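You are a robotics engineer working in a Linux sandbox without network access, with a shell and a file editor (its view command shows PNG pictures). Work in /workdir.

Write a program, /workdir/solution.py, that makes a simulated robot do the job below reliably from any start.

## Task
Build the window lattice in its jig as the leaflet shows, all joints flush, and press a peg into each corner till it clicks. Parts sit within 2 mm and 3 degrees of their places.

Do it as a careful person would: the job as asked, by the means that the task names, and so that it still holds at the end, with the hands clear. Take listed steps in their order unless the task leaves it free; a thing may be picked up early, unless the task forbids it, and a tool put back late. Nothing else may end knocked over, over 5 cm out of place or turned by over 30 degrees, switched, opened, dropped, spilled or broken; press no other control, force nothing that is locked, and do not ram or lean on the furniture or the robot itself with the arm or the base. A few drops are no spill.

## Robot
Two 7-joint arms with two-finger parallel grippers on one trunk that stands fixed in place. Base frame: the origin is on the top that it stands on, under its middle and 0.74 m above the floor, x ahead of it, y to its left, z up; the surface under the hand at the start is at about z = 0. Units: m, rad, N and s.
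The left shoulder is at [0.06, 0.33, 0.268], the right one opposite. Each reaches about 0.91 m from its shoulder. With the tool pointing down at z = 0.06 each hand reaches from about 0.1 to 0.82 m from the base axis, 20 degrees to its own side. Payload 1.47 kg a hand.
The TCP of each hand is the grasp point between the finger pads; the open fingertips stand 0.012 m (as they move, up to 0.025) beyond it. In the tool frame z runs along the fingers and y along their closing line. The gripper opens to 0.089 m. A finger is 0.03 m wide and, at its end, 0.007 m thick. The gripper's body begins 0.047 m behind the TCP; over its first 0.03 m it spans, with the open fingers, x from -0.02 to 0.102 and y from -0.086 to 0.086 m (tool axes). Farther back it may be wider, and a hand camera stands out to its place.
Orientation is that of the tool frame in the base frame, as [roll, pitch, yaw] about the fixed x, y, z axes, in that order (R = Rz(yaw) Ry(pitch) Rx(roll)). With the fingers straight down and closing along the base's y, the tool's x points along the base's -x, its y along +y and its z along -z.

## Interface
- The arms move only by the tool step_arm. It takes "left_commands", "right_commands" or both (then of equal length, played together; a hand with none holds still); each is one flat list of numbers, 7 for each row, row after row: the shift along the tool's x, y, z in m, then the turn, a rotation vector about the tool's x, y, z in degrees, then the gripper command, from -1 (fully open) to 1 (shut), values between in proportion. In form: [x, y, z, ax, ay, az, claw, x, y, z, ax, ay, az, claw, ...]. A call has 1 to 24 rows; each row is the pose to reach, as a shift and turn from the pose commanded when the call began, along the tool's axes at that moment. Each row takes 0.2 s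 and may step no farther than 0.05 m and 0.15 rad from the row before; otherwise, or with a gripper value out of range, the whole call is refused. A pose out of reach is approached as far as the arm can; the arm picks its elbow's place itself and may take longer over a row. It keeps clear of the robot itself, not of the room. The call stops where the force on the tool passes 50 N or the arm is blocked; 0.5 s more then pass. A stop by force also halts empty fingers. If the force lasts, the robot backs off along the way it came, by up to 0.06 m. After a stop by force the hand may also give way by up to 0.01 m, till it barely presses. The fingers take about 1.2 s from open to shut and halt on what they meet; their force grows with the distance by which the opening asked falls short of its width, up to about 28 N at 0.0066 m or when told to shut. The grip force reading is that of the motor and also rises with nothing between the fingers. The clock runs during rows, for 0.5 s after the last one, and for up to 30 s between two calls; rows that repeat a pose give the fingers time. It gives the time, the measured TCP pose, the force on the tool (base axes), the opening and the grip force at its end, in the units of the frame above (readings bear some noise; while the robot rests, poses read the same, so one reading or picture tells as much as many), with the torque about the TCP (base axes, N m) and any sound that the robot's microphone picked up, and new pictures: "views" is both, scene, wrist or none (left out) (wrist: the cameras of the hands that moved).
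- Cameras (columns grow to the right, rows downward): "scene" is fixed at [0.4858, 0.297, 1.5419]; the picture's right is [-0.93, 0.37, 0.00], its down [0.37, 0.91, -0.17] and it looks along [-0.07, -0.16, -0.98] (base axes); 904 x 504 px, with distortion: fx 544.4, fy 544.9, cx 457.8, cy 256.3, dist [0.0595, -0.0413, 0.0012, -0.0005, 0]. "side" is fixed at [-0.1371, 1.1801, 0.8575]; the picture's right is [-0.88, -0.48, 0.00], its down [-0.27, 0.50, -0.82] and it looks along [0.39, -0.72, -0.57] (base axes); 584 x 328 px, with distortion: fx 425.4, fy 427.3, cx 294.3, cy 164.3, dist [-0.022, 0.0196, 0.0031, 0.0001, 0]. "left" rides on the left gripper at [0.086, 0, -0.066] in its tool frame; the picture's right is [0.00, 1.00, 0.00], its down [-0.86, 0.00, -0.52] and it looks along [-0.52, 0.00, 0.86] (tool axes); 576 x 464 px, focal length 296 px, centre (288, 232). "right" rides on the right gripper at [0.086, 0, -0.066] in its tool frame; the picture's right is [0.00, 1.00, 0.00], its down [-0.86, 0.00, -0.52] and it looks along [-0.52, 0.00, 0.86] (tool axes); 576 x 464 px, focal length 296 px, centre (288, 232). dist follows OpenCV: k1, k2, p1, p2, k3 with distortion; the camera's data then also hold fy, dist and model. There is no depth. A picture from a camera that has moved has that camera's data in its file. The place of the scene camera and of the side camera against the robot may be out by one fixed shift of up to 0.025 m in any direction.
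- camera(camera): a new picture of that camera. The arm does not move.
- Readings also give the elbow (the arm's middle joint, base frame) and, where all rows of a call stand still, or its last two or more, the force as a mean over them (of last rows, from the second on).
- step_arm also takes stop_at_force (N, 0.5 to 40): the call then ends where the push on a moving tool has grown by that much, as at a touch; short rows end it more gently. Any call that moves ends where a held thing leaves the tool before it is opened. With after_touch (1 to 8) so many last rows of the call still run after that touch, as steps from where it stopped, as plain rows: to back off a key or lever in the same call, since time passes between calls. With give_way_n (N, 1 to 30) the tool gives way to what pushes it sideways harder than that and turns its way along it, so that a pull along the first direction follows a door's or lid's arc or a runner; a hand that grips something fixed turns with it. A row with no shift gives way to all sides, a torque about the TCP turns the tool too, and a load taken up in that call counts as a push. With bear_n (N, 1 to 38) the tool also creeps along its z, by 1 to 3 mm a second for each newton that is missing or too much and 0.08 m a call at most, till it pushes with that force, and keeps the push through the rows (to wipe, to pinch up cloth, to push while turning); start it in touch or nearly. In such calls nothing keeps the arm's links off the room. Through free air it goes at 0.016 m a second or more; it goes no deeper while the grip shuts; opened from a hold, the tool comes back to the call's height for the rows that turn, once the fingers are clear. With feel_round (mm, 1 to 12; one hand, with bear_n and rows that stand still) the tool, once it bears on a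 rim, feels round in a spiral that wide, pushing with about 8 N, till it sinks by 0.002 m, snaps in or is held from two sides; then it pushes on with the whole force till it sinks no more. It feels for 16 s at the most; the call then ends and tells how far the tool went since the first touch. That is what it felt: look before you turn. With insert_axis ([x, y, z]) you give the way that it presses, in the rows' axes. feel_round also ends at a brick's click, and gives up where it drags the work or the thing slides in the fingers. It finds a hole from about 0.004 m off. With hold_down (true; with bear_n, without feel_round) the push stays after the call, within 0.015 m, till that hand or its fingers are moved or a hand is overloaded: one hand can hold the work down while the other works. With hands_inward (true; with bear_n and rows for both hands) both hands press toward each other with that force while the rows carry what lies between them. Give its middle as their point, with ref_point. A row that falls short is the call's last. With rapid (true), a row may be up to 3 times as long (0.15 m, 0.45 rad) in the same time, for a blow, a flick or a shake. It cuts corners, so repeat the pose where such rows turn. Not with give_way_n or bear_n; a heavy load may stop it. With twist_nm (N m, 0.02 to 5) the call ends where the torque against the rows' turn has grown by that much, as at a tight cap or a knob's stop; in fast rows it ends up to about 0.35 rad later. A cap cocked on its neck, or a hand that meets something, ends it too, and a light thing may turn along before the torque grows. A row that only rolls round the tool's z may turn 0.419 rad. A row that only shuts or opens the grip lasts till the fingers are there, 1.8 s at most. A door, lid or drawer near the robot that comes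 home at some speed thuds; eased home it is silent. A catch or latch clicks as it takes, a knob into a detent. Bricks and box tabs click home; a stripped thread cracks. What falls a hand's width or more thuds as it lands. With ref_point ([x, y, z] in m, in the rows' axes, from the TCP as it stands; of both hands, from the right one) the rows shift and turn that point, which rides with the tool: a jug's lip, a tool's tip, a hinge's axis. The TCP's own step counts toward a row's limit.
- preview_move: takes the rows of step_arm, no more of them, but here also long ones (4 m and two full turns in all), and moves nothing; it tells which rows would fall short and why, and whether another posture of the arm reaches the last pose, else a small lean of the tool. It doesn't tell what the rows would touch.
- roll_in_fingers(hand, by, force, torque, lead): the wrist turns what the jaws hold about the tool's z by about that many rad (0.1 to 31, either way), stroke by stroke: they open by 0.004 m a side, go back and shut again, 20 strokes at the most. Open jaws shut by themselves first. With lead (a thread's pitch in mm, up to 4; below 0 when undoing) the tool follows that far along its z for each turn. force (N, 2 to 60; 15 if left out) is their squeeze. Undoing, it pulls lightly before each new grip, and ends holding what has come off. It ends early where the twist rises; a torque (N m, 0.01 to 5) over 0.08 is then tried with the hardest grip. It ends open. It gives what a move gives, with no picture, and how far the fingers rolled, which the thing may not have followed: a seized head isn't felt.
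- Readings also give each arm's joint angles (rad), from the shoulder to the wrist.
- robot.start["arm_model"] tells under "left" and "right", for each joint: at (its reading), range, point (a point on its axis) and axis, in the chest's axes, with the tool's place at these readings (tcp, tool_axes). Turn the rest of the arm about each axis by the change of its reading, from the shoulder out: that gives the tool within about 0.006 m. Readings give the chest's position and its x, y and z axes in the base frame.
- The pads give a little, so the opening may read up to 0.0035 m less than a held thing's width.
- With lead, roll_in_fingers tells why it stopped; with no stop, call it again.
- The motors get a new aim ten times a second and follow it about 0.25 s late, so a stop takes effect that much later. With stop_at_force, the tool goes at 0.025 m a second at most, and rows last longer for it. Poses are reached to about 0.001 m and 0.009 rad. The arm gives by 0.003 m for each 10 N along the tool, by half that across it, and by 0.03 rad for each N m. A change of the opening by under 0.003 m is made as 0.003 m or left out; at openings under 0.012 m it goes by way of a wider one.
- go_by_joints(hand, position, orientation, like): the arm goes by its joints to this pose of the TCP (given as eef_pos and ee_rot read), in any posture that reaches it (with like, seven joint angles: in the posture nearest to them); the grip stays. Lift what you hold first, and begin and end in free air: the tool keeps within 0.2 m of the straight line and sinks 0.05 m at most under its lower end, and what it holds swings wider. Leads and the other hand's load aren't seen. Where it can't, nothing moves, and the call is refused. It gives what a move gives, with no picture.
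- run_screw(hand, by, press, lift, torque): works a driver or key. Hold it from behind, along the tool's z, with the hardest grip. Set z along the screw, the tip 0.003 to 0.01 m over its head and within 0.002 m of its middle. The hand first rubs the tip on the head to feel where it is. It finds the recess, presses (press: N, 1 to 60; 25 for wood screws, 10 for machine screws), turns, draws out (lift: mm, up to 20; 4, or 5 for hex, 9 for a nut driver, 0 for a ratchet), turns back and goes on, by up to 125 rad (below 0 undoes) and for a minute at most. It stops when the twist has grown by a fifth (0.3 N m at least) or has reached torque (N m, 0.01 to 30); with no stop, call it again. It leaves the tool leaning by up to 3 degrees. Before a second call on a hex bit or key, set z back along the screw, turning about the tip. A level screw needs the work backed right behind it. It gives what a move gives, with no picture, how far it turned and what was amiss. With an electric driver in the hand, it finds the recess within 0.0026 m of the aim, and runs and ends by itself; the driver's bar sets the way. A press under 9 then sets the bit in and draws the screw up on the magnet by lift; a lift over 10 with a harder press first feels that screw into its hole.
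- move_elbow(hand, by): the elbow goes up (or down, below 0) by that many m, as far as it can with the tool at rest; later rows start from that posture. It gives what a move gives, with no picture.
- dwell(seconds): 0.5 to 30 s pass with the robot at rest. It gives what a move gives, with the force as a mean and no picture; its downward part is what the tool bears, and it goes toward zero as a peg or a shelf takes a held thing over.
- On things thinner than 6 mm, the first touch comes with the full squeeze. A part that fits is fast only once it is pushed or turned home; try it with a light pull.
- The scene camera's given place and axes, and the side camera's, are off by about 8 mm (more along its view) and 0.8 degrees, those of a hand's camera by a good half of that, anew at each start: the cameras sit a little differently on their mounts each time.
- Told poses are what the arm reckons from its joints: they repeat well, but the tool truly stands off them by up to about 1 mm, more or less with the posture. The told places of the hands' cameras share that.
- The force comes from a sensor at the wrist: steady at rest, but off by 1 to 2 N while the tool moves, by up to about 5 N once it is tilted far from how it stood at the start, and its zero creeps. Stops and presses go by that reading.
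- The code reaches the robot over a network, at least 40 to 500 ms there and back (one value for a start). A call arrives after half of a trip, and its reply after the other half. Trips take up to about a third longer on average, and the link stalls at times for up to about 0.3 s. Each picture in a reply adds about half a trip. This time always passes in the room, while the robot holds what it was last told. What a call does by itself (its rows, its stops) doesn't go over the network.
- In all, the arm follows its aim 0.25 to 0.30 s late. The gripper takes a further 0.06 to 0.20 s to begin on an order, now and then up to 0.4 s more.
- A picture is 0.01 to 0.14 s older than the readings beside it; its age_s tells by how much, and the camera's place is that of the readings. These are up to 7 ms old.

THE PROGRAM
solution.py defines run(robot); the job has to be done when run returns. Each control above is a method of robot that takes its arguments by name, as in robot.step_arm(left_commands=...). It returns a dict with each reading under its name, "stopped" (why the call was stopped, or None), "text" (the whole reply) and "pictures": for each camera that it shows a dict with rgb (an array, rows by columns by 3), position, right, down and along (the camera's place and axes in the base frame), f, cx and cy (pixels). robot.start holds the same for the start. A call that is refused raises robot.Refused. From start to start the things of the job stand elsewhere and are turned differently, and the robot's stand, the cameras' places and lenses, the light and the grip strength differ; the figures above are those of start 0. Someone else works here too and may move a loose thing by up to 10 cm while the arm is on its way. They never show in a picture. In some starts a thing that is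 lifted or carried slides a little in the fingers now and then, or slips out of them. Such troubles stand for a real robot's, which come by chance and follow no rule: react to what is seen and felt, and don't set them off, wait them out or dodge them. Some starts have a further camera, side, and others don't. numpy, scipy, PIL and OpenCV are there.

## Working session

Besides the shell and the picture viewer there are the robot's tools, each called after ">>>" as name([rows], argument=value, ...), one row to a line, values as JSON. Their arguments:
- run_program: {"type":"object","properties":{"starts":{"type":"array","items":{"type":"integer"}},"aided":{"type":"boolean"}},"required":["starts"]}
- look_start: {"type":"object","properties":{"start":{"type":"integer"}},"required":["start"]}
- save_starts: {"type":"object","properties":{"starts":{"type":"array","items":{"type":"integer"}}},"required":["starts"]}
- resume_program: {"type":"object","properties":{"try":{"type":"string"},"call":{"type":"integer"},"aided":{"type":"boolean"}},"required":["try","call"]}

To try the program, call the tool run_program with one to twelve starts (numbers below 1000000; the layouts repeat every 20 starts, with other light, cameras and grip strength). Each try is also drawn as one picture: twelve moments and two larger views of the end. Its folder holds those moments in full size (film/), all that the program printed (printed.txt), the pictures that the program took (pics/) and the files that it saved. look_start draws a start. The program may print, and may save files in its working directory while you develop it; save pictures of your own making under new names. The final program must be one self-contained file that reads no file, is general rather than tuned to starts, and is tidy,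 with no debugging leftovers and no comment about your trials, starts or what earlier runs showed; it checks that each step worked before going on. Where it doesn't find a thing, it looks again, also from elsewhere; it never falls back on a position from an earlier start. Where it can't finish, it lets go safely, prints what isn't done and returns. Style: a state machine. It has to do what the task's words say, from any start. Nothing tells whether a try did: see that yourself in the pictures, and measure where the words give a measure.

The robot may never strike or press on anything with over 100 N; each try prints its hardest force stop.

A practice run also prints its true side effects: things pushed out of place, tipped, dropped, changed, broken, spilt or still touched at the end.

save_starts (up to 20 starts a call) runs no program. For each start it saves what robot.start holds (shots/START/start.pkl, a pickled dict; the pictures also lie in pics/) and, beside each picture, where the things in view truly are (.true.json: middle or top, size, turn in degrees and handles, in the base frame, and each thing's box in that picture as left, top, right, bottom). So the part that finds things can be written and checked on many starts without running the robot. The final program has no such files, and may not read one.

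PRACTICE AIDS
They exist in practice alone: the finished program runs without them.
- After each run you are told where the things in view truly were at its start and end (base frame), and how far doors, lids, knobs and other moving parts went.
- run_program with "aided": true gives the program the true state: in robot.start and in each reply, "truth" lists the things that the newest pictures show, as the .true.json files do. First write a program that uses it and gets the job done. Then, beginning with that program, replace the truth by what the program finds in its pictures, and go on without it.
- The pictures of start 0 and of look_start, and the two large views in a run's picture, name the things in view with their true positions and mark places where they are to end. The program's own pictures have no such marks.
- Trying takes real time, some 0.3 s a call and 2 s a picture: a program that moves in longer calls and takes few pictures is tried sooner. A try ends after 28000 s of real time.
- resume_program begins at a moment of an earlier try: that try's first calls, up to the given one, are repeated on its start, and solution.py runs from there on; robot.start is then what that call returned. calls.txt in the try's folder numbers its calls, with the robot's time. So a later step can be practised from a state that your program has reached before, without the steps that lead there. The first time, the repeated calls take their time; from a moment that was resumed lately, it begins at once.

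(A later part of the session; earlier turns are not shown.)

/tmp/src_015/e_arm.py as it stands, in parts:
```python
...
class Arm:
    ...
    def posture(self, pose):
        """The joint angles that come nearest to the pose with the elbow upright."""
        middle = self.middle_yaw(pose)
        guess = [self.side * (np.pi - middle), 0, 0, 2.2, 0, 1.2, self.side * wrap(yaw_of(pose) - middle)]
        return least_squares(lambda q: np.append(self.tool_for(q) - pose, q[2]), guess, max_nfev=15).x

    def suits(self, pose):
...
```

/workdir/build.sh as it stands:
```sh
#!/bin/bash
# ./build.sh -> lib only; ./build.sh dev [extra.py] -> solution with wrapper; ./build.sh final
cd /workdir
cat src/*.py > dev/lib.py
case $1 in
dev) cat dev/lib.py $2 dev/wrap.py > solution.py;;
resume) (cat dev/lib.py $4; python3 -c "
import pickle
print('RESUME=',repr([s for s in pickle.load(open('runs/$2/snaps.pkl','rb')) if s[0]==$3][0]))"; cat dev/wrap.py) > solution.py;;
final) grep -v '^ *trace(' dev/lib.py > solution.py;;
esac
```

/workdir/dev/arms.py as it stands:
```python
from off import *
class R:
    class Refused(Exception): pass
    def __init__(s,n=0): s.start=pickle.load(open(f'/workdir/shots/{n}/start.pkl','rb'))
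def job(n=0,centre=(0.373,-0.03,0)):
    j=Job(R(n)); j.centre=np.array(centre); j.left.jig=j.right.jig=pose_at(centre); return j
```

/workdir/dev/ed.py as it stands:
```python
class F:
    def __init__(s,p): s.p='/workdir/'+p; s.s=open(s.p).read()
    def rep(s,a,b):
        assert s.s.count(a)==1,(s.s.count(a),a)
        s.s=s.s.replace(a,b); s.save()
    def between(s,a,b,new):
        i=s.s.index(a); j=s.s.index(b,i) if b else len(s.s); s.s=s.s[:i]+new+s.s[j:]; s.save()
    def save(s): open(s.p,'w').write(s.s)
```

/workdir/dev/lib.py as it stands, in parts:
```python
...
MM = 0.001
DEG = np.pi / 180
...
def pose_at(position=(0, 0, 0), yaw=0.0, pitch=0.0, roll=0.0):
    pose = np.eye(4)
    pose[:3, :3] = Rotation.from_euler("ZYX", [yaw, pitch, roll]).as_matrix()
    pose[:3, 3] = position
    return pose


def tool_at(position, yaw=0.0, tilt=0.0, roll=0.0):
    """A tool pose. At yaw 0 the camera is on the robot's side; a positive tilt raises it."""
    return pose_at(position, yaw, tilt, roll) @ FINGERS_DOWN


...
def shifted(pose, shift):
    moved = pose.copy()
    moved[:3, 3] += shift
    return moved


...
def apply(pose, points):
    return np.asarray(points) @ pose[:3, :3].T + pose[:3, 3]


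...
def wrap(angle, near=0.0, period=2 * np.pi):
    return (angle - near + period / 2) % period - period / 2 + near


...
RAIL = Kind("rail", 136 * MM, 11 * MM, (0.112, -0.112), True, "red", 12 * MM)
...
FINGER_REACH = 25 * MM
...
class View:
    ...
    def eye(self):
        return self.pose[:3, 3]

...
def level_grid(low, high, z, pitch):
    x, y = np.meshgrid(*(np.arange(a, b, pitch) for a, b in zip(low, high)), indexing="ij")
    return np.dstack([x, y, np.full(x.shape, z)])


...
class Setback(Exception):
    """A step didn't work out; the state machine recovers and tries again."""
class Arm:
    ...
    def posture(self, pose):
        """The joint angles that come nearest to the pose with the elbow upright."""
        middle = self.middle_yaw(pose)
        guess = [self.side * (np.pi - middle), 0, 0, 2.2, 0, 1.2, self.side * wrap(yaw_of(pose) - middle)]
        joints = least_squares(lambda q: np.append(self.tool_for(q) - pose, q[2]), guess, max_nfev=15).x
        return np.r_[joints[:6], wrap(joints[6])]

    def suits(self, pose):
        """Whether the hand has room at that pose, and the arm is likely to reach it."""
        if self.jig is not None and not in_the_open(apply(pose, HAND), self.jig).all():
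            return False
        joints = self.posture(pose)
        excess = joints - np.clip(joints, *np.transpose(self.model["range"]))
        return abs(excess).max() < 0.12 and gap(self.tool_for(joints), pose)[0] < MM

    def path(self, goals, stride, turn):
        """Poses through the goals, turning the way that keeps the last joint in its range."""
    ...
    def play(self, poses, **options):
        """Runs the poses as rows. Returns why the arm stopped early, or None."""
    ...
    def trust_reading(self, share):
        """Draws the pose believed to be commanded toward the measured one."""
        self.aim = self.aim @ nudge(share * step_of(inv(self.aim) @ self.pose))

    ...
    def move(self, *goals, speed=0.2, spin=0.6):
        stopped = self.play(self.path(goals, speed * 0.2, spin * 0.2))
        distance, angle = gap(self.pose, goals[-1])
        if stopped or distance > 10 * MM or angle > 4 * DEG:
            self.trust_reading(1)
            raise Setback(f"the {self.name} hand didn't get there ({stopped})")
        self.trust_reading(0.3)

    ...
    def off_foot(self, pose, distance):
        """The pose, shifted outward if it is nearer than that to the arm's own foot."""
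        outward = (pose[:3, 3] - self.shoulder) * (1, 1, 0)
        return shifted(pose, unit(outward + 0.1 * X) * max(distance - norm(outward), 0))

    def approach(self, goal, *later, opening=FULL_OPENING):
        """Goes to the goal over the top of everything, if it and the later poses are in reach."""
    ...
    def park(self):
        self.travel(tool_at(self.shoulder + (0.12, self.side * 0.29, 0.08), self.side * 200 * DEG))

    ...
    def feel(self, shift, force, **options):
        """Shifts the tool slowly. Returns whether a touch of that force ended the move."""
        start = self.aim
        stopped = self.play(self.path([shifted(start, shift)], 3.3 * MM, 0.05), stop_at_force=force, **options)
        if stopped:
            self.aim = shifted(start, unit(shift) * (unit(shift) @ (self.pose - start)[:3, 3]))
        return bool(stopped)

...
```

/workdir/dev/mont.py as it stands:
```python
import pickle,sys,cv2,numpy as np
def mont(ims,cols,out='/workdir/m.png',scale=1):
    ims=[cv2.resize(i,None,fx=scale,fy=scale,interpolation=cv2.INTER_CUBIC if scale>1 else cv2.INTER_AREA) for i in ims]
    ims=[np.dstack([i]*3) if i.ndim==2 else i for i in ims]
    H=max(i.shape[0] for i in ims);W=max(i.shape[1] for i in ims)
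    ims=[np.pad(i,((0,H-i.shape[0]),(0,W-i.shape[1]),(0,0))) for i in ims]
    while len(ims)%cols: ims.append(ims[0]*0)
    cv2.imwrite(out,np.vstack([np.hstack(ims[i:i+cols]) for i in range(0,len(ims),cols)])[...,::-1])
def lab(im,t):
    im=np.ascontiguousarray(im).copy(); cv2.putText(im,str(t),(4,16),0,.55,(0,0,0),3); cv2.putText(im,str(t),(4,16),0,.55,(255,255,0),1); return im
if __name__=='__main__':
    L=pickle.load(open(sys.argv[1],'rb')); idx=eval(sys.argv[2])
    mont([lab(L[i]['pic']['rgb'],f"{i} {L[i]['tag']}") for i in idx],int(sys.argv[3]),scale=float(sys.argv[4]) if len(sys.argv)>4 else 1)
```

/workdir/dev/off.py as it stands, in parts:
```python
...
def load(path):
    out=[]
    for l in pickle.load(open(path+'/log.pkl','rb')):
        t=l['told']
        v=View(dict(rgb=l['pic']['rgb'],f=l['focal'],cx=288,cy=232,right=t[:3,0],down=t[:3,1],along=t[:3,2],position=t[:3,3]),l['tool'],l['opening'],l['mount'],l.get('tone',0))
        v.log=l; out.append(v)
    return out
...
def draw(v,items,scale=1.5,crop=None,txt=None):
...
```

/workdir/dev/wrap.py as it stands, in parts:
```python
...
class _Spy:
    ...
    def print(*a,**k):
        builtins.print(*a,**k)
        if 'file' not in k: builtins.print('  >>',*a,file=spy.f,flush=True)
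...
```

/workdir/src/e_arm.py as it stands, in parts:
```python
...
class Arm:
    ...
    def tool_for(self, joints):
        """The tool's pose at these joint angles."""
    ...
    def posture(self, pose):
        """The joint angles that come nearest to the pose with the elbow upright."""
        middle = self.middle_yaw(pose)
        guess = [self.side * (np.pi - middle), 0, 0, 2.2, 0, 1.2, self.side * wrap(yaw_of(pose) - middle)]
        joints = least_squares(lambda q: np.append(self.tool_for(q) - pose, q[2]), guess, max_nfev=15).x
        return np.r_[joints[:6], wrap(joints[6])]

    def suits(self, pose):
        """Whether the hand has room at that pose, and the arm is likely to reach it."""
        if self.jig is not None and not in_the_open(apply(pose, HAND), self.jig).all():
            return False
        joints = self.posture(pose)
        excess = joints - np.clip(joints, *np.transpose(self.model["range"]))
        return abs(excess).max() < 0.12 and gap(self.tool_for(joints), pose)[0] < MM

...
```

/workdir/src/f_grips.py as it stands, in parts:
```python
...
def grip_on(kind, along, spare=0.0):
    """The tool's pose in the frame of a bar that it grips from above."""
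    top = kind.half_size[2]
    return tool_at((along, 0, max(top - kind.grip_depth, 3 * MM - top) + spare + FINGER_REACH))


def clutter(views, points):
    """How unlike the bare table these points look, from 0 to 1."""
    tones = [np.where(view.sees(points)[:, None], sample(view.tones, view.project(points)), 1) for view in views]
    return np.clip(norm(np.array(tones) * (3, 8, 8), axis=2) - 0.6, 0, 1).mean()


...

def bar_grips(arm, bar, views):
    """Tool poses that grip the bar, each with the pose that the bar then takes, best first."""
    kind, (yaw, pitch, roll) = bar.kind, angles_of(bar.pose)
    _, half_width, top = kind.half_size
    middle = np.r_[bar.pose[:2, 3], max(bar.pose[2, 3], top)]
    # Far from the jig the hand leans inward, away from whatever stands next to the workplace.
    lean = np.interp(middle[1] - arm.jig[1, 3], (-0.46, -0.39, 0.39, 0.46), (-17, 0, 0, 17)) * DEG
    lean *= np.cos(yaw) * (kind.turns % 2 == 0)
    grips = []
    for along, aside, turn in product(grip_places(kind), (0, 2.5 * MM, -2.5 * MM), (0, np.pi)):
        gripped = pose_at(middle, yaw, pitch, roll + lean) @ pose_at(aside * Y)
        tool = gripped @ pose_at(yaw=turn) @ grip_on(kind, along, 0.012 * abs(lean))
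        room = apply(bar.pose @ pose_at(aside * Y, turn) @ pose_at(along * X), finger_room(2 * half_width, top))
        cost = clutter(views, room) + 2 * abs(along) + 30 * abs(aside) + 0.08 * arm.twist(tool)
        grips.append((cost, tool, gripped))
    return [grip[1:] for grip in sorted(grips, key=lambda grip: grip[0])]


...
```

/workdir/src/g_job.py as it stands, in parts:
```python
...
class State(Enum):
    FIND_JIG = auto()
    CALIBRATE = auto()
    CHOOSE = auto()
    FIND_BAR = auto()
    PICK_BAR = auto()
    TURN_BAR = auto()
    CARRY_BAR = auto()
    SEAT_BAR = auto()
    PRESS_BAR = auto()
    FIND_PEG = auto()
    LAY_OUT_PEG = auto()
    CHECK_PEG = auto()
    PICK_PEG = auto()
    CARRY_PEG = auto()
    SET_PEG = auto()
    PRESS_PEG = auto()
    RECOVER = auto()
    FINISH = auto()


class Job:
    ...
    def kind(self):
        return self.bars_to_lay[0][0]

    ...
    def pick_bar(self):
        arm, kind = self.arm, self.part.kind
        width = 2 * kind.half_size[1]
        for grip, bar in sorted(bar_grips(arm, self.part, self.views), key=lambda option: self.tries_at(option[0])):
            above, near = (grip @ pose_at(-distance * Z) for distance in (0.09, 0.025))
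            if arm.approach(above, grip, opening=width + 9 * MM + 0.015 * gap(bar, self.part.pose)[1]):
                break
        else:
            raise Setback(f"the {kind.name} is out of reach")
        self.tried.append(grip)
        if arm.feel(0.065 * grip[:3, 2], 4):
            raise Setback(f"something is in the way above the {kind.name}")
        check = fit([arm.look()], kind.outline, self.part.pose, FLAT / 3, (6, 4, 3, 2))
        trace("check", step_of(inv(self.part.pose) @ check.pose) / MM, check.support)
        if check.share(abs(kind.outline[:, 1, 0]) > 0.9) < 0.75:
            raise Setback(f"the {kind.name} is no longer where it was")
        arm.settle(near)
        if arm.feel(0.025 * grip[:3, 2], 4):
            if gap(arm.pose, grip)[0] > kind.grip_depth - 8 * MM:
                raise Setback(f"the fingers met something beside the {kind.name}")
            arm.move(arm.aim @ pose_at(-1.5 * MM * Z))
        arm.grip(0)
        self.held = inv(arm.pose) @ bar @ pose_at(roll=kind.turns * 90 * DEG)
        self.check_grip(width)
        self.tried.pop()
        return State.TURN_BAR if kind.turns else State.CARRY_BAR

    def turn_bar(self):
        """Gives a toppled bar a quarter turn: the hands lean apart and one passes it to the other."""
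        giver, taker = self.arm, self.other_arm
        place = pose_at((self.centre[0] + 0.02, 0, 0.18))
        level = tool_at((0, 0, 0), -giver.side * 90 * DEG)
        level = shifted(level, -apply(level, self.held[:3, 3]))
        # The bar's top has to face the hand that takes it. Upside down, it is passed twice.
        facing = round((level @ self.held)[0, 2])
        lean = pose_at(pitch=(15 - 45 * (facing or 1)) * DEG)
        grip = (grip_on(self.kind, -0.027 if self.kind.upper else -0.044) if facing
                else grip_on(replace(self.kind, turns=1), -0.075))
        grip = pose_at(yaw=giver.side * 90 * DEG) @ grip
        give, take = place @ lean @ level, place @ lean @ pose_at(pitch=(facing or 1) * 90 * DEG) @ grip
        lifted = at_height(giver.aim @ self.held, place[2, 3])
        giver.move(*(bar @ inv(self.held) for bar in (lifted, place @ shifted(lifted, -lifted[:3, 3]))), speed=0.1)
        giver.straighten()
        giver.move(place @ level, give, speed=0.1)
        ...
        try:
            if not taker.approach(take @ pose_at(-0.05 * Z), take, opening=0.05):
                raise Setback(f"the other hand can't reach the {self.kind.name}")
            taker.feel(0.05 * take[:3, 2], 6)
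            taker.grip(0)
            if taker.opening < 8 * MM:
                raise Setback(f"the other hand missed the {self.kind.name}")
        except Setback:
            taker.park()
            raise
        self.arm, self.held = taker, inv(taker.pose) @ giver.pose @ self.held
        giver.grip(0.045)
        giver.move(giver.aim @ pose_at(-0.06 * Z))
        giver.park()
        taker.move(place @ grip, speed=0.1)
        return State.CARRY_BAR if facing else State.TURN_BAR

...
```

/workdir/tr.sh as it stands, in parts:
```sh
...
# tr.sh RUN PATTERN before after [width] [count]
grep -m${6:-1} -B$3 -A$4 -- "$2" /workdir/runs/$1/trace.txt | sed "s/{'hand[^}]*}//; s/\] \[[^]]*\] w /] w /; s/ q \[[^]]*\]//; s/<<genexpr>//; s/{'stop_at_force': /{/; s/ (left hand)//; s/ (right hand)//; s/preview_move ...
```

>>> run_program(starts=[80,81,85,89], aided=true)

```text
start 80: the program ran to its end; ended at 553 s after 312 calls; force stops 0; side effects: none; picture: runs/020_start80/film.png
truly, at the start (base frame, m): lattice stile middle [0.195, 0.164, 0.011], turned -179.0 degrees; lower lattice bar middle [0.348, 0.256, 0.011], turned 178.0 degrees; lower lattice bar middle [0.401, 0.301, 0.011], turned -3.0 degrees; lower lattice bar middle [0.346, 0.351, 0.011], turned -4.0 degrees; lattice stile middle [0.378, 0.212, 0.011], turned -1.0 degrees; lattice rail middle [0.337, -0.229, 0.011], turned -2.0 degrees; cross lattice bar middle [0.367, -0.334, 0.011], turned 0.0 degrees; cross lattice bar middle [0.374, -0.366, 0.011], turned 0.0 degrees; cross lattice bar middle [0.384, -0.416, 0.011], turned -4.0 degrees; cross lattice bar middle [0.477, -0.48, 0.011], turned 178.0 degrees; lattice rail middle [0.353, -0.28, 0.011], turned -3.0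 degrees; corner peg middle [0.498, 0.523, 0.008], turned -51.0 degrees; corner peg middle [0.202, 0.49, 0.008], turned 28.0 degrees; corner peg middle [0.546, 0.437, 0.008], turned 32.0 degrees; corner peg middle [0.278, 0.476, 0.008], turned 70.0 degrees; leaflet middle [0.638, -0.037, 0.133], turned -88.0 degrees
truly, at the end (base frame, m): lattice stile middle [0.398, 0.0, 0.023], turned -88.0 degrees; lower lattice bar middle [0.348, 0.256, 0.011], turned 178.0 degrees; lower lattice bar middle [0.401, 0.301, 0.011], turned -3.0 degrees; lower lattice bar middle [0.346, 0.351, 0.011], turned -4.0 degrees; lattice stile middle [0.378, 0.213, 0.011], turned -1.0 degrees; lattice rail middle [0.337, -0.229, 0.011], turned -2.0 degrees; cross lattice bar middle [0.367, -0.334, 0.011], turned 0.0 degrees; cross lattice bar middle [0.374, -0.366, 0.011], turned 0.0 degrees; cross lattice bar middle [0.384, -0.416, 0.011], turned -4.0 degrees; cross lattice bar middle [0.477, -0.48, 0.011], turned 178.0 degrees; lattice rail middle [0.353, -0.28, 0.011], turned -3.0 degrees; corner peg middle [0.498, 0.523, 0.008], turned -51.0 degrees; corner peg middle [0.202, 0.49, 0.008], turned 28.0 degrees; corner peg middle [0.546, 0.437, 0.008], turned 32.0 degrees; corner peg middle [0.278, 0.476, 0.008], turned 70.0 degrees; slat blank middle [0.286, -0.542, 0.066], turned -90.0 degrees
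CARRY_BAR: TEST DROP -1
TURN_BAR: the other hand can't reach the stile
TURN_BAR: the other hand can't reach the stile
TURN_BAR: the left hand didn't get there (stopped in row 9 (left hand): the held thing left the tool; the commanded pose is now the measured one)
TURN_BAR: the other hand can't reach the stile
TURN_BAR: the other hand can't reach the stile
TURN_BAR: the other hand can't reach the stile
TURN_BAR: the other hand can't reach the stile
Not done: the stile at -110 mm, the stile at +110 mm, the lower bar at -54 mm, the lower bar at +0 mm, the lower bar at +54 mm, the rail at +112 mm, the rail at -112 mm, the cross bar at +66 mm, the cross bar at -66 mm, the cross bar at +22 mm, the cross bar at -22 mm

start 81: the program ran to its end; ended at 328 s after 243 calls; force stops 0; side effects: none; picture: runs/020_start81/film.png
truly, at the start (base frame, m): lattice stile middle [0.286, 0.103, 0.011], turned -5.0 degrees; lower lattice bar middle [0.423, 0.205, 0.011], turned -178.0 degrees; lower lattice bar middle [0.375, 0.249, 0.011], turned -2.0 degrees; lower lattice bar middle [0.376, 0.425, 0.011], turned 11.0 degrees; lattice stile middle [0.319, 0.16, 0.011], turned 0.0 degrees; lattice rail middle [0.33, -0.265, 0.011], turned -4.0 degrees; cross lattice bar middle [0.315, -0.379, 0.011], turned 3.0 degrees; cross lattice bar middle [0.298, -0.421, 0.011], turned 3.0 degrees; cross lattice bar middle [0.3, -0.479, 0.011], turned 0.0 degrees; cross lattice bar middle [0.373, -0.527, 0.011], turned 1.0 degrees; lattice rail middle [0.334, -0.329, 0.011], turned -1.0 degrees; corner peg middle [0.568, 0.256, 0.008], turned 72.0 degrees; corner peg middle [0.146, 0.254, 0.008], turned 30.0 degrees; corner peg middle [0.141, 0.204, 0.008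], turned 75.0 degrees; corner peg middle [0.203, 0.356, 0.008], turned -100.0 degrees; leaflet middle [0.59, -0.103, 0.133], turned -88.0 degrees
truly, at the end (base frame, m): lattice stile middle [0.294, 0.137, 0.011], turned 0.0 degrees; lower lattice bar middle [0.423, 0.205, 0.011], turned -178.0 degrees; lower lattice bar middle [0.375, 0.249, 0.011], turned -2.0 degrees; lower lattice bar middle [0.376, 0.425, 0.011], turned 11.0 degrees; lattice stile middle [0.319, 0.161, 0.011], turned -1.0 degrees; lattice rail middle [0.33, -0.265, 0.011], turned -4.0 degrees; cross lattice bar middle [0.315, -0.379, 0.011], turned 3.0 degrees; cross lattice bar middle [0.298, -0.421, 0.011], turned 3.0 degrees; cross lattice bar middle [0.3, -0.479, 0.011], turned 0.0 degrees; cross lattice bar middle [0.373, -0.527, 0.011], turned 1.0 degrees; lattice rail middle [0.334, -0.329, 0.011], turned -1.0 degrees; corner peg middle [0.568, 0.256, 0.008], turned 72.0 degrees; corner peg middle [0.146, 0.254, 0.008], turned 30.0 degrees; corner peg middle [0.141, 0.204, 0.008], turned 75.0 degrees; corner peg middle [0.203, 0.356, 0.008], turned -100.0 degrees; slat blank middle [0.236, -0.592, 0.066], turned -90.0 degrees
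CARRY_BAR: TEST DROP -1
PICK_BAR: the fingers met something beside the stile
PICK_BAR: the fingers met something beside the stile
PICK_BAR: the fingers met something beside the stile
PICK_BAR: the fingers met something beside the stile
PICK_BAR: the fingers met something beside the stile
PICK_BAR: the fingers met something beside the stile
PICK_BAR: the fingers met something beside the stile
Not done: the stile at -110 mm, the stile at +110 mm, the lower bar at -54 mm, the lower bar at +0 mm, the lower bar at +54 mm, the rail at +112 mm, the rail at -112 mm, the cross bar at +66 mm, the cross bar at -66 mm, the cross bar at +22 mm, the cross bar at -22 mm

start 85: the program ran to its end; ended at 1399 s after 989 calls; force stops 0; side effects: none; picture: runs/020_start85/film.png
truly, at the start (base frame, m): lattice stile middle [0.37, 0.261, 0.011], turned 0.0 degrees; lower lattice bar middle [0.391, 0.351, 0.011], turned -179.0 degrees; lower lattice bar middle [0.31, 0.422, 0.011], turned 1.0 degrees; lower lattice bar middle [0.398, 0.454, 0.011], turned 0.0 degrees; lattice stile middle [0.374, 0.308, 0.011], turned -3.0 degrees; lattice rail middle [0.307, -0.127, 0.011], turned -5.0 degrees; cross lattice bar middle [0.38, -0.216, 0.011], turned -2.0 degrees; cross lattice bar middle [0.412, -0.272, 0.011], turned -1.0 degrees; cross lattice bar middle [0.378, -0.318, 0.011], turned 0.0 degrees; cross lattice bar middle [0.351, -0.388, 0.011], turned 3.0 degrees; lattice rail middle [0.431, -0.178, 0.011], turned -179.0 degrees; corner peg middle [0.497, 0.569, 0.008], turned 164.0 degrees; corner peg middle [0.536, 0.415, 0.008], turned 29.0 degrees; corner peg middle [0.313, 0.22, 0.007], turned 110.0 degrees; corner peg middle [0.247, 0.51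, 0.008], turned -30.0 degrees; leaflet middle [0.639, 0.07, 0.133], turned -90.0 degrees
truly, at the end (base frame, m): lattice stile middle [0.373, -0.04, 0.023], turned 0.0 degrees; lower lattice bar middle [0.373, 0.016, 0.023], turned 0.0 degrees; lower lattice bar middle [0.373, 0.07, 0.023], turned 0.0 degrees; lower lattice bar middle [0.373, 0.124, 0.023], turned 0.0 degrees; lattice stile middle [0.373, 0.18, 0.023], turned 0.0 degrees; lattice rail middle [0.395, 0.0, 0.042], turned -90.0 degrees; cross lattice bar middle [0.38, -0.216, 0.011], turned -2.0 degrees; cross lattice bar middle [0.412, -0.272, 0.011], turned -1.0 degrees; cross lattice bar middle [0.378, -0.318, 0.011], turned 0.0 degrees; cross lattice bar middle [0.351, -0.388, 0.011], turned 3.0 degrees; lattice rail middle [0.485, 0.07, 0.023], turned -90.0 degrees; corner peg middle [0.497, 0.569, 0.008], turned 164.0 degrees; corner peg middle [0.536, 0.415, 0.008], turned 29.0 degrees; corner peg middle [0.313, 0.22, 0.007], turned 110.0 degrees; corner peg middle [0.247, 0.51, 0.008], turned -30.0 degrees; clamping wedge middle [0.286, -0.498, 0.046], turned -90.0 degrees
PICK_BAR: the stile is no longer where it was
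CARRY_BAR: TEST DROP 1
PICK_BAR: the fingers met something beside the stile
PICK_BAR: the fingers met something beside the stile
CARRY_BAR: TEST DROP 4
CARRY_BAR: the left hand didn't get there (stopped in row 19 (left hand): the held thing left the tool; the commanded pose is now the measured one)
CARRY_BAR: the left hand didn't get there (stopped in row 5 (left hand): the held thing left the tool; the commanded pose is now the measured one)
CARRY_BAR: TEST DROP -1
TURN_BAR: the other hand can't reach the rail
CARRY_BAR: the right hand didn't get there (stopped in row 6 (right hand): the held thing left the tool; the commanded pose is now the measured one)
FIND_BAR: no rail was found
FIND_BAR: no rail was found
FIND_BAR: no rail was found
FIND_BAR: no rail was found
FIND_BAR: no rail was found
FIND_BAR: no rail was found
FIND_BAR: no rail was found
FIND_BAR: no rail was found
Not done: the rail at -112 mm, the cross bar at +66 mm, the cross bar at -66 mm, the cross bar at +22 mm, the cross bar at -22 mm

start 89: the program ran to its end; ended at 933 s after 667 calls; force stops 0; side effects: none; picture: runs/020_start89/film.png
truly, at the start (base frame, m): lattice stile middle [0.152, 0.189, 0.011], turned 2.0 degrees; lower lattice bar middle [0.322, 0.312, 0.011], turned 0.0 degrees; lower lattice bar middle [0.326, 0.357, 0.011], turned 5.0 degrees; lower lattice bar middle [0.285, 0.409, 0.011], turned 2.0 degrees; lattice stile middle [0.327, 0.265, 0.011], turned -2.0 degrees; lattice rail middle [0.206, -0.168, 0.011], turned -6.0 degrees; cross lattice bar middle [0.328, -0.281, 0.011], turned -1.0 degrees; cross lattice bar middle [0.304, -0.322, 0.011], turned 2.0 degrees; cross lattice bar middle [0.293, -0.366, 0.011], turned -3.0 degrees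; cross lattice bar middle [0.32, -0.423, 0.011], turned -6.0 degrees; lattice rail middle [0.317, -0.231, 0.011], turned -1.0 degrees; corner peg middle [0.506, 0.462, 0.008], turned 21.0 degrees; corner peg middle [0.202, 0.46, 0.008], turned -167.0 degrees; corner peg middle [0.2, 0.534, 0.008], turned -105.0 degrees; corner peg middle [0.346, 0.529, 0.008], turned 53.0 degrees; leaflet middle [0.591, 0.002, 0.133], turned -90.0 degrees
truly, at the end (base frame, m): lattice stile middle [0.323, -0.09, 0.023], turned 180.0 degrees; lower lattice bar middle [0.323, -0.034, 0.023], turned 0.0 degrees; lower lattice bar middle [0.323, 0.02, 0.023], turned 0.0 degrees; lower lattice bar middle [0.348, 0.0, 0.038], turned 90.0 degrees; lattice stile middle [0.323, 0.13, 0.023], turned 0.0 degrees; lattice rail middle [0.206, -0.168, 0.011], turned -6.0 degrees; cross lattice bar middle [0.328, -0.281, 0.011], turned -1.0 degrees; cross lattice bar middle [0.304, -0.322, 0.011], turned 2.0 degrees; cross lattice bar middle [0.293, -0.366, 0.011], turned -3.0 degrees; cross lattice bar middle [0.32, -0.423, 0.011], turned -6.0 degrees; lattice rail middle [0.317, -0.231, 0.011], turned -1.0 degrees; corner peg middle [0.506, 0.462, 0.008], turned 21.0 degrees; corner peg middle [0.202, 0.46, 0.008], turned -167.0 degrees; corner peg middle [0.2, 0.534, 0.008], turned -105.0 degrees; corner peg middle [0.346, 0.529, 0.008], turned 53.0 degrees; clamping wedge middle [0.236, -0.548, 0.046], turned -90.0 degrees
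CARRY_BAR: the left hand fell short
CARRY_BAR: TEST DROP -1
CARRY_BAR: TEST DROP 3
CARRY_BAR: TEST DROP 3
CARRY_BAR: TEST DROP -1
TURN_BAR: the other hand can't reach the lower bar
FIND_BAR: no lower bar was found
FIND_BAR: no lower bar was found
FIND_BAR: no lower bar was found
FIND_BAR: no lower bar was found
FIND_BAR: no lower bar was found
FIND_BAR: no lower bar was found
Not done: the lower bar at +54 mm, the rail at +112 mm, the rail at -112 mm, the cross bar at +66 mm, the cross bar at -66 mm, the cross bar at +22 mm, the cross bar at -22 mm
```

```bash
cd /workdir && grep -B8 -A1 ">> CARRY_BAR: the left hand fell" runs/020_start89/trace.txt | sed "s/{'hand[^}]*}//; s/\] \[[^]]*\] w /] w /" | cut -c1-300; for r in 85 89; do grep -B60 -m1 ">> FIND_BAR" runs/020_start$r/trace.txt | grep "\.\. survey\|\.\. fine\|look<" | cut -c1-250 | head -12; done; cd dev; python3 - <<'E'
from off import *
ims=[]
for r in (85,89,81):
    a=load(f'/workdir/runs/020_start{r}')
    s=[v for v in a[-40:] if 'survey' in v.log['tag'] and abs(v.eye[1]-v.log['jig'][1,3])<0.1][-1]
    ims.append(draw(s,[],1))
mont(ims,3)
E
```

```text
72 myplay<move<approach<pick_bar l 89.9 [238.0, 192.8, 119.0] [-178.0, -0.0, -0.2] F [-0.1, 0.0, -0.1] w 0.0305 0.1 q [0.6, -0.8, 0.0, 3.0, 0.0, 0.9, 0.7]  
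73 myplay<feel<pick_bar l 94.5 [238.4, 192.5, 54.1] [-178.0, 0.1, -0.2] F [-0.1, -0.1, 0.0] w 0.0305 0.0 q [0.6, -0.5, 0.0, 3.1, 0.0, 0.6, 0.7] {'stop_at_force': 4} 
74 look<pick_bar camera left view 13
  .. check [ 0.11 -0.21  0.04 -0.01 -0.05  0.58] 0.87
75 myplay<feel<pick_bar l 96.7 [239.0, 192.4, 29.5] [-178.0, 0.1, -0.2] F [0.0, -0.3, 0.2] w 0.0305 0.1 q [0.6, -0.4, 0.0, 3.1, 0.0, 0.4, 0.7] {'stop_at_force': 4} 
76 myplay<grip<pick_bar l 98.1 [238.5, 192.7, 29.3] [-178.0, 0.1, -0.2] F [0.0, -0.2, 0.2] w 0.0219 28.0 q [0.6, -0.4, 0.0, 3.1, 0.0, 0.4, 0.7]  
  .. STATE CARRY_BAR @76
77 myplay<move<carry_bar l 102.6 [237.7, 192.3, 84.9] [-178.1, 0.2, 27.6] F [0.0, -0.1, -0.5] w 0.0219 28.1 q [0.9, -1.7, -1.6, 3.2, -1.3, 1.3, 1.0]  left hand out of reach, approached as far as the arm can: row 10 (row 10: the arm would meet the robot's body; short by 0.0 m and 0.14 rad)
  >> CARRY_BAR: the left hand fell short
  .. STATE RECOVER @77
618 look<seat_bar camera left view 123
635 look<survey<find_bar camera right view 124
  .. survey [ 256.8  -597.66    7.71] 0.25/0 [ 259.65 -785.04    8.26] 0.36/3 [367.75 -32.59   6.99] 0.51/0
639 look<survey<find_bar camera right view 125
  .. survey [ 258.24 -749.97   11.74] 0.49/0 [ 258.48 -870.52    7.01] 0.29/0 [ 257.56 -749.72    9.54] 0.50/0
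643 look<survey<find_bar camera right view 126
  .. survey [ 257.66 -595.96    9.46] 0.22/0
647 look<survey<find_bar camera right view 127
  .. survey [ 257.28 -752.71    7.32] 0.49/0 [ 259.31 -857.94   13.  ] 0.29/0 [ 257.   -753.56    6.19] 0.50/0 [ 259.27 -843.85    8.65] 0.29/0
651 look<look_closely<find_bar camera right view 128
653 look<look_closely<find_bar camera right view 129
  .. fine [ 252.57 -796.77   -6.62] [-89.08  -0.17   1.43] 0.38 0
412 look<recover camera left view 76
418 look<recover camera left view 77
423 look<survey<find_bar camera left view 78
  .. survey [322.41  19.56  20.49] 0.85/0 [322.41 -35.3   19.97] 0.80/0 [348.24   0.55  42.61] 0.78/3 [443.62  18.91  16.17] 0.43/0 [531.67 -20.11  33.74] 0.34/2 [477.71  12.47   2.41] 0.36/0 [492.42  28.42  37.34] 0.30/2
427 look<look_closely<find_bar camera left view 79
429 look<look_closely<find_bar camera left view 80
  .. fine [341.46   8.7   25.86] [-89.98   0.19  -0.14] 0.53 2
433 look<survey<find_bar camera left view 81
  .. survey [441.05 151.44  20.77] 0.35/0 [330.27 849.79  19.42] 0.40/1
437 look<survey<find_bar camera left view 82
  .. survey [332.18 842.11  26.78] 0.42/1 [331.26 940.88  21.53] 0.31/1
441 look<survey<find_bar camera left view 83
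```

View /workdir/m.png

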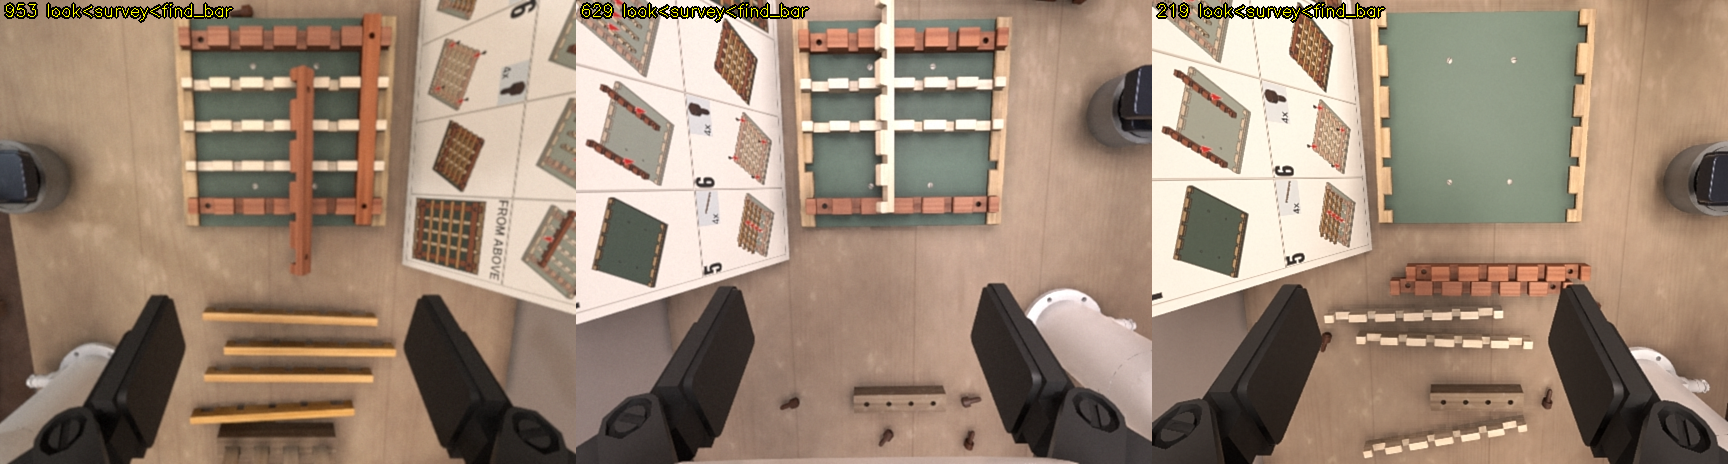

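```bash
cd /workdir && python3 - <<'E'
import sys; sys.path.insert(0,'dev')
from ed import F
g=F('src/g_job.py'); f=F('src/f_grips.py')
g.rep("(self.centre[0] + 0.02, 0, 0.18))","(self.centre[0], 0, 0.17))")
g.rep("(15 - 45 * (facing or 1))","(10 - 45 * (facing or 1))")
g.rep("""            taker.park()
            raise
""","""            taker.park()
            giver.move(place @ level, speed=0.1)
            raise
""")
f.rep('''def bar_grips''','''def inward_roll(arm, bar):
    """Far from the jig the hand leans inward, away from whatever stands next to the workplace."""
    return bar[0, 0] * np.interp(bar[1, 3] - arm.jig[1, 3], (-0.46, -0.39, 0.39, 0.46), (-17, 0, 0, 17)) * DEG


def bar_grips''')
f.between("    # Far from the jig the hand leans inward, away","    grips = []\n    for along, aside","    lean = inward_roll(arm, bar.pose) * min(top / half_width, 1)\n")
g.rep("    TURN_BAR = auto()\n","    FREE_BAR = auto()\n    TURN_BAR = auto()\n")
g.rep("""            raise Setback(f"something is in the way above the {kind.name}")
""","""            return State.FREE_BAR
""")
g.rep("""                raise Setback(f"the fingers met something beside the {kind.name}")
""","""                return State.FREE_BAR
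""")
g.rep("    def turn_bar",'''    def free_bar(self):
        """The hand had no room at the bar: the shut fingers drag it over the table to its freer side."""
        arm, bar = self.arm, self.part.pose
        _, half_width, top = self.part.kind.half_size
        if bar[2, 3] < top + 5 * MM:
            strip = level_grid((-0.08, half_width + 4 * MM), (0.08, half_width + 0.02), top, 3 * MM).reshape(-1, 3)
            side = min((1, -1), key=lambda s: clutter(self.views, apply(bar, strip * (1, s, 1))))
            spot = bar @ pose_at((0, side * 2 * MM, top), roll=inward_roll(arm, bar))
            above = min((spot @ tool_at(FINGER_REACH * Z, turn) for turn in (0, np.pi)), key=arm.twist)
            above = shifted(above, 0.015 * Z + bar[:3, 0] * (bar[:3, 0] @ (arm.off_foot(bar, 0.23) - bar)[:3, 3]))
            if arm.approach(shifted(above, 0.04 * Z), above, opening=0) and arm.feel(-0.06 * Z, 3):
                arm.play(arm.path([shifted(arm.aim, side * 0.014 * bar[:3, 1])], 2 * MM, 0.05), bear_n=4)
                arm.trust_reading(1)
        raise Setback(f"the fingers had no room at the {self.kind.name}")

    def turn_bar''')
E
./build.sh; grep -m2 -A1 "STATE PICK_BAR" runs/020_start81/trace.txt | grep STATE; cd dev; python3 - <<'E'
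from arms import *
for cx in (0.323,0.373):
  j=job(0,(cx,-0.03,0)); arm=j.left
  for dx,z,bias in ((0.0,0.17,10),):
    out=[]
    for lean in (-45,45):
      for along in (-0.027,-0.11):
        t=pose_at((cx+dx,0,z))@pose_at(pitch=(bias+lean)*DEG)@pose_at(yaw=-90*DEG)@grip_on(RAIL,along)
        q=arm.posture(t); out.append(f'{np.round(q[3:],1)} {int(arm.suits(t))}{int(arm.suits(t@pose_at(-0.06*Z)))}')
    print(cx,dx,z,bias,*out)
E
```

```text
  .. STATE PICK_BAR @68
  .. STATE PICK_BAR @96
0.323 0.0 0.17 10 [ 2.6 -0.8  0.8 -3. ] 11 [ 2.9 -0.8  0.7  3.1] 11 [1.6 0.5 1.9 2. ] 11 [1.8 0.3 1.9 1.9] 11
0.373 0.0 0.17 10 [ 2.6 -0.9  0.7 -3.1] 11 [ 2.8 -0.8  0.6  3. ] 11 [1.4 0.4 2.  2. ] 11 [1.6 0.3 1.9 1.9] 11
```

```bash
cd /workdir && python3 - <<'E'
import sys; sys.path.insert(0,'dev')
from ed import F
a=F('src/e_arm.py')
a.rep("""        joints = least_squares(lambda q: np.append(self.tool_for(q) - pose, q[2]), guess, max_nfev=15).x
        return np.r_[joints[:6], wrap(joints[6])]
""","""        return least_squares(lambda q: np.append(self.tool_for(q) - pose, q[2]), guess, max_nfev=15).x
""")
a.rep("return abs(excess).max() < 0.12","return abs(excess[:6]).max() < 0.12")
E
./build.sh dev dev/x_drop.py
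```

```text
(no output)
```

>>> run_program(starts=[80,81,85,89], aided=true)

```text
start 80: the program ran to its end; ended at 1520 s after 886 calls; force stops 0; side effects: none; picture: runs/021_start80/film.png
truly, at the start (base frame, m): lattice stile middle [0.195, 0.164, 0.011], turned -179.0 degrees; lower lattice bar middle [0.348, 0.256, 0.011], turned 178.0 degrees; lower lattice bar middle [0.401, 0.301, 0.011], turned -3.0 degrees; lower lattice bar middle [0.346, 0.351, 0.011], turned -4.0 degrees; lattice stile middle [0.378, 0.212, 0.011], turned -1.0 degrees; lattice rail middle [0.337, -0.229, 0.011], turned -2.0 degrees; cross lattice bar middle [0.367, -0.334, 0.011], turned 0.0 degrees; cross lattice bar middle [0.374, -0.366, 0.011], turned 0.0 degrees; cross lattice bar middle [0.384, -0.416, 0.011], turned -4.0 degrees; cross lattice bar middle [0.477, -0.48, 0.011], turned 178.0 degrees; lattice rail middle [0.353, -0.28, 0.011], turned -3.0 degrees; corner peg middle [0.498, 0.523, 0.008], turned -51.0 degrees; corner peg middle [0.202, 0.49, 0.008], turned 28.0 degrees; corner peg middle [0.546, 0.437, 0.008], turned 32.0 degrees; corner peg middle [0.278, 0.476, 0.008], turned 70.0 degrees; leaflet middle [0.638, -0.037, 0.133], turned -88.0 degrees
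truly, at the end (base frame, m): lattice stile middle [0.373, -0.14, 0.023], turned -180.0 degrees; lower lattice bar middle [0.373, -0.084, 0.023], turned -180.0 degrees; lower lattice bar middle [0.373, -0.03, 0.023], turned -180.0 degrees; lower lattice bar middle [0.373, 0.024, 0.023], turned 0.0 degrees; lattice stile middle [0.373, 0.08, 0.023], turned 0.0 degrees; lattice rail middle [0.485, -0.03, 0.023], turned 90.0 degrees; cross lattice bar middle [0.439, -0.03, 0.023], turned 90.0 degrees; cross lattice bar middle [0.307, -0.03, 0.023], turned 90.0 degrees; cross lattice bar middle [0.395, -0.03, 0.023], turned 90.0 degrees; cross lattice bar middle [0.352, -0.03, 0.023], turned -90.0 degrees; lattice rail middle [0.261, -0.03, 0.023], turned 90.0 degrees; corner peg middle [0.498, 0.523, 0.008], turned -51.0 degrees; corner peg middle [0.202, 0.49, 0.008], turned 28.0 degrees; corner peg middle [0.546, 0.437, 0.008], turned 32.0 degrees; corner peg middle [0.278, 0.476, 0.008], turned 70.0 degrees; slat blank middle [0.286, -0.542, 0.066], turned -90.0 degrees
CARRY_BAR: TEST DROP -1
CARRY_BAR: TEST DROP 5
PICK_BAR: the stile is no longer where it was
CARRY_BAR: TEST DROP 8
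CARRY_BAR: TEST DROP -1
CARRY_BAR: TEST DROP 9
CARRY_BAR: TEST DROP -1
FREE_BAR: the fingers had no room at the rail
CARRY_BAR: TEST DROP -1
CARRY_BAR: TEST DROP 6
CARRY_BAR: TEST DROP -1
The lattice is built and pegged.

start 81: the program ran to its end; ended at 1175 s after 698 calls; force stops 0; side effects: none; picture: runs/021_start81/film.png
truly, at the start (base frame, m): lattice stile middle [0.286, 0.103, 0.011], turned -5.0 degrees; lower lattice bar middle [0.423, 0.205, 0.011], turned -178.0 degrees; lower lattice bar middle [0.375, 0.249, 0.011], turned -2.0 degrees; lower lattice bar middle [0.376, 0.425, 0.011], turned 11.0 degrees; lattice stile middle [0.319, 0.16, 0.011], turned 0.0 degrees; lattice rail middle [0.33, -0.265, 0.011], turned -4.0 degrees; cross lattice bar middle [0.315, -0.379, 0.011], turned 3.0 degrees; cross lattice bar middle [0.298, -0.421, 0.011], turned 3.0 degrees; cross lattice bar middle [0.3, -0.479, 0.011], turned 0.0 degrees; cross lattice bar middle [0.373, -0.527, 0.011], turned 1.0 degrees; lattice rail middle [0.334, -0.329, 0.011], turned -1.0 degrees; corner peg middle [0.568, 0.256, 0.008], turned 72.0 degrees; corner peg middle [0.146, 0.254, 0.008], turned 30.0 degrees; corner peg middle [0.141, 0.204, 0.008], turned 75.0 degrees; corner peg middle [0.203, 0.356, 0.008], turned -100.0 degrees; leaflet middle [0.59, -0.103, 0.133], turned -88.0 degrees
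truly, at the end (base frame, m): lattice stile middle [0.323, -0.19, 0.023], turned 0.0 degrees; lower lattice bar middle [0.323, -0.134, 0.023], turned 180.0 degrees; lower lattice bar middle [0.323, -0.08, 0.023], turned 0.0 degrees; lower lattice bar middle [0.323, -0.026, 0.023], turned 0.0 degrees; lattice stile middle [0.323, 0.03, 0.023], turned 0.0 degrees; lattice rail middle [0.435, -0.08, 0.023], turned -90.0 degrees; cross lattice bar middle [0.389, -0.08, 0.023], turned 90.0 degrees; cross lattice bar middle [0.257, -0.08, 0.023], turned 90.0 degrees; cross lattice bar middle [0.345, -0.08, 0.023], turned 90.0 degrees; cross lattice bar middle [0.302, -0.081, 0.023], turned -90.0 degrees; lattice rail middle [0.211, -0.08, 0.023], turned 90.0 degrees; corner peg middle [0.568, 0.256, 0.008], turned 72.0 degrees; corner peg middle [0.146, 0.254, 0.008], turned 30.0 degrees; corner peg middle [0.141, 0.204, 0.008], turned 75.0 degrees; corner peg middle [0.203, 0.356, 0.008], turned -100.0 degrees; slat blank middle [0.236, -0.592, 0.066], turned -90.0 degrees
PICK_BAR: the stile is no longer where it was
CARRY_BAR: TEST DROP -1
CARRY_BAR: TEST DROP -1
CARRY_BAR: TEST DROP 23
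CARRY_BAR: TEST DROP 22
CARRY_BAR: TEST DROP -1
CARRY_BAR: TEST DROP -1
The lattice is built and pegged.

start 85: the program ran to its end; ended at 1095 s after 680 calls; force stops 0; side effects: none; picture: runs/021_start85/film.png
truly, at the start (base frame, m): lattice stile middle [0.37, 0.261, 0.011], turned 0.0 degrees; lower lattice bar middle [0.391, 0.351, 0.011], turned -179.0 degrees; lower lattice bar middle [0.31, 0.422, 0.011], turned 1.0 degrees; lower lattice bar middle [0.398, 0.454, 0.011], turned 0.0 degrees; lattice stile middle [0.374, 0.308, 0.011], turned -3.0 degrees; lattice rail middle [0.307, -0.127, 0.011], turned -5.0 degrees; cross lattice bar middle [0.38, -0.216, 0.011], turned -2.0 degrees; cross lattice bar middle [0.412, -0.272, 0.011], turned -1.0 degrees; cross lattice bar middle [0.378, -0.318, 0.011], turned 0.0 degrees; cross lattice bar middle [0.351, -0.388, 0.011], turned 3.0 degrees; lattice rail middle [0.431, -0.178, 0.011], turned -179.0 degrees; corner peg middle [0.497, 0.569, 0.008], turned 164.0 degrees; corner peg middle [0.536, 0.415, 0.008], turned 29.0 degrees; corner peg middle [0.313, 0.22, 0.007], turned 110.0 degrees; corner peg middle [0.247, 0.51, 0.008], turned -30.0 degrees; leaflet middle [0.639, 0.07, 0.133], turned -90.0 degrees
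truly, at the end (base frame, m): lattice stile middle [0.373, -0.04, 0.023], turned 180.0 degrees; lower lattice bar middle [0.373, 0.016, 0.023], turned 0.0 degrees; lower lattice bar middle [0.373, 0.07, 0.023], turned 0.0 degrees; lower lattice bar middle [0.373, 0.124, 0.023], turned 0.0 degrees; lattice stile middle [0.373, 0.18, 0.023], turned 0.0 degrees; lattice rail middle [0.485, 0.07, 0.029], turned 90.0 degrees; cross lattice bar middle [0.38, -0.216, 0.011], turned -2.0 degrees; cross lattice bar middle [0.412, -0.272, 0.011], turned -1.0 degrees; cross lattice bar middle [0.378, -0.318, 0.011], turned 0.0 degrees; cross lattice bar middle [0.351, -0.388, 0.011], turned 3.0 degrees; lattice rail middle [0.431, -0.178, 0.011], turned -179.0 degrees; corner peg middle [0.497, 0.569, 0.008], turned 164.0 degrees; corner peg middle [0.536, 0.415, 0.008], turned 29.0 degrees; corner peg middle [0.313, 0.22, 0.007], turned 110.0 degrees; corner peg middle [0.247, 0.51, 0.008], turned -30.0 degrees; clamping wedge middle [0.286, -0.498, 0.046], turned -90.0 degrees
CARRY_BAR: TEST DROP 5
CARRY_BAR: TEST DROP 4
CARRY_BAR: the left hand didn't get there (stopped in row 5 (left hand): the held thing left the tool; the commanded pose is now the measured one)
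CARRY_BAR: TEST DROP -1
PRESS_BAR: the rail isn't flush
PRESS_BAR: the rail isn't flush
PRESS_BAR: the rail isn't flush
PRESS_BAR: the rail isn't flush
PRESS_BAR: the rail isn't flush
PRESS_BAR: the rail isn't flush
PRESS_BAR: the rail isn't flush
Not done: the rail at +112 mm, the rail at -112 mm, the cross bar at +66 mm, the cross bar at -66 mm, the cross bar at +22 mm, the cross bar at -22 mm

start 89: the program ran to its end; ended at 355 s after 220 calls; force stops 0; side effects: none; picture: runs/021_start89/film.png
truly, at the start (base frame, m): lattice stile middle [0.152, 0.189, 0.011], turned 2.0 degrees; lower lattice bar middle [0.322, 0.312, 0.011], turned 0.0 degrees; lower lattice bar middle [0.326, 0.357, 0.011], turned 5.0 degrees; lower lattice bar middle [0.285, 0.409, 0.011], turned 2.0 degrees; lattice stile middle [0.327, 0.265, 0.011], turned -2.0 degrees; lattice rail middle [0.206, -0.168, 0.011], turned -6.0 degrees; cross lattice bar middle [0.328, -0.281, 0.011], turned -1.0 degrees; cross lattice bar middle [0.304, -0.322, 0.011], turned 2.0 degrees; cross lattice bar middle [0.293, -0.366, 0.011], turned -3.0 degrees; cross lattice bar middle [0.32, -0.423, 0.011], turned -6.0 degrees; lattice rail middle [0.317, -0.231, 0.011], turned -1.0 degrees; corner peg middle [0.506, 0.462, 0.008], turned 21.0 degrees; corner peg middle [0.202, 0.46, 0.008], turned -167.0 degrees; corner peg middle [0.2, 0.534, 0.008], turned -105.0 degrees; corner peg middle [0.346, 0.529, 0.008], turned 53.0 degrees; leaflet middle [0.591, 0.002, 0.133], turned -90.0 degrees
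truly, at the end (base frame, m): lattice stile middle [0.11, 0.242, 0.011], turned 4.0 degrees; lower lattice bar middle [0.325, 0.337, 0.011], turned -12.0 degrees; lower lattice bar middle [0.328, 0.373, 0.011], turned -3.0 degrees; lower lattice bar middle [0.285, 0.409, 0.011], turned 2.0 degrees; lattice stile middle [0.337, 0.311, 0.011], turned -11.0 degrees; lattice rail middle [0.206, -0.168, 0.011], turned -6.0 degrees; cross lattice bar middle [0.328, -0.281, 0.011], turned -1.0 degrees; cross lattice bar middle [0.304, -0.322, 0.011], turned 2.0 degrees; cross lattice bar middle [0.293, -0.366, 0.011], turned -3.0 degrees; cross lattice bar middle [0.32, -0.423, 0.011], turned -6.0 degrees; lattice rail middle [0.317, -0.231, 0.011], turned -1.0 degrees; corner peg middle [0.506, 0.462, 0.008], turned 21.0 degrees; corner peg middle [0.202, 0.46, 0.008], turned -167.0 degrees; corner peg middle [0.346, 0.529, 0.008], turned 53.0 degrees; clamping wedge middle [0.236, -0.548, 0.046], turned -90.0 degrees; slat blank middle [0.236, -0.492, 0.066], turned -90.0 degrees
CARRY_BAR: the left hand fell short
PICK_BAR: the stile is no longer where it was
PICK_BAR: the stile is out of reach
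PICK_BAR: the stile is out of reach
PICK_BAR: the stile is out of reach
PICK_BAR: the stile is out of reach
PICK_BAR: the stile is out of reach
PICK_BAR: the stile is out of reach
Not done: the stile at -110 mm, the stile at +110 mm, the lower bar at -54 mm, the lower bar at +0 mm, the lower bar at +54 mm, the rail at +112 mm, the rail at -112 mm, the cross bar at +66 mm, the cross bar at -66 mm, the cross bar at +22 mm, the cross bar at -22 mm
```

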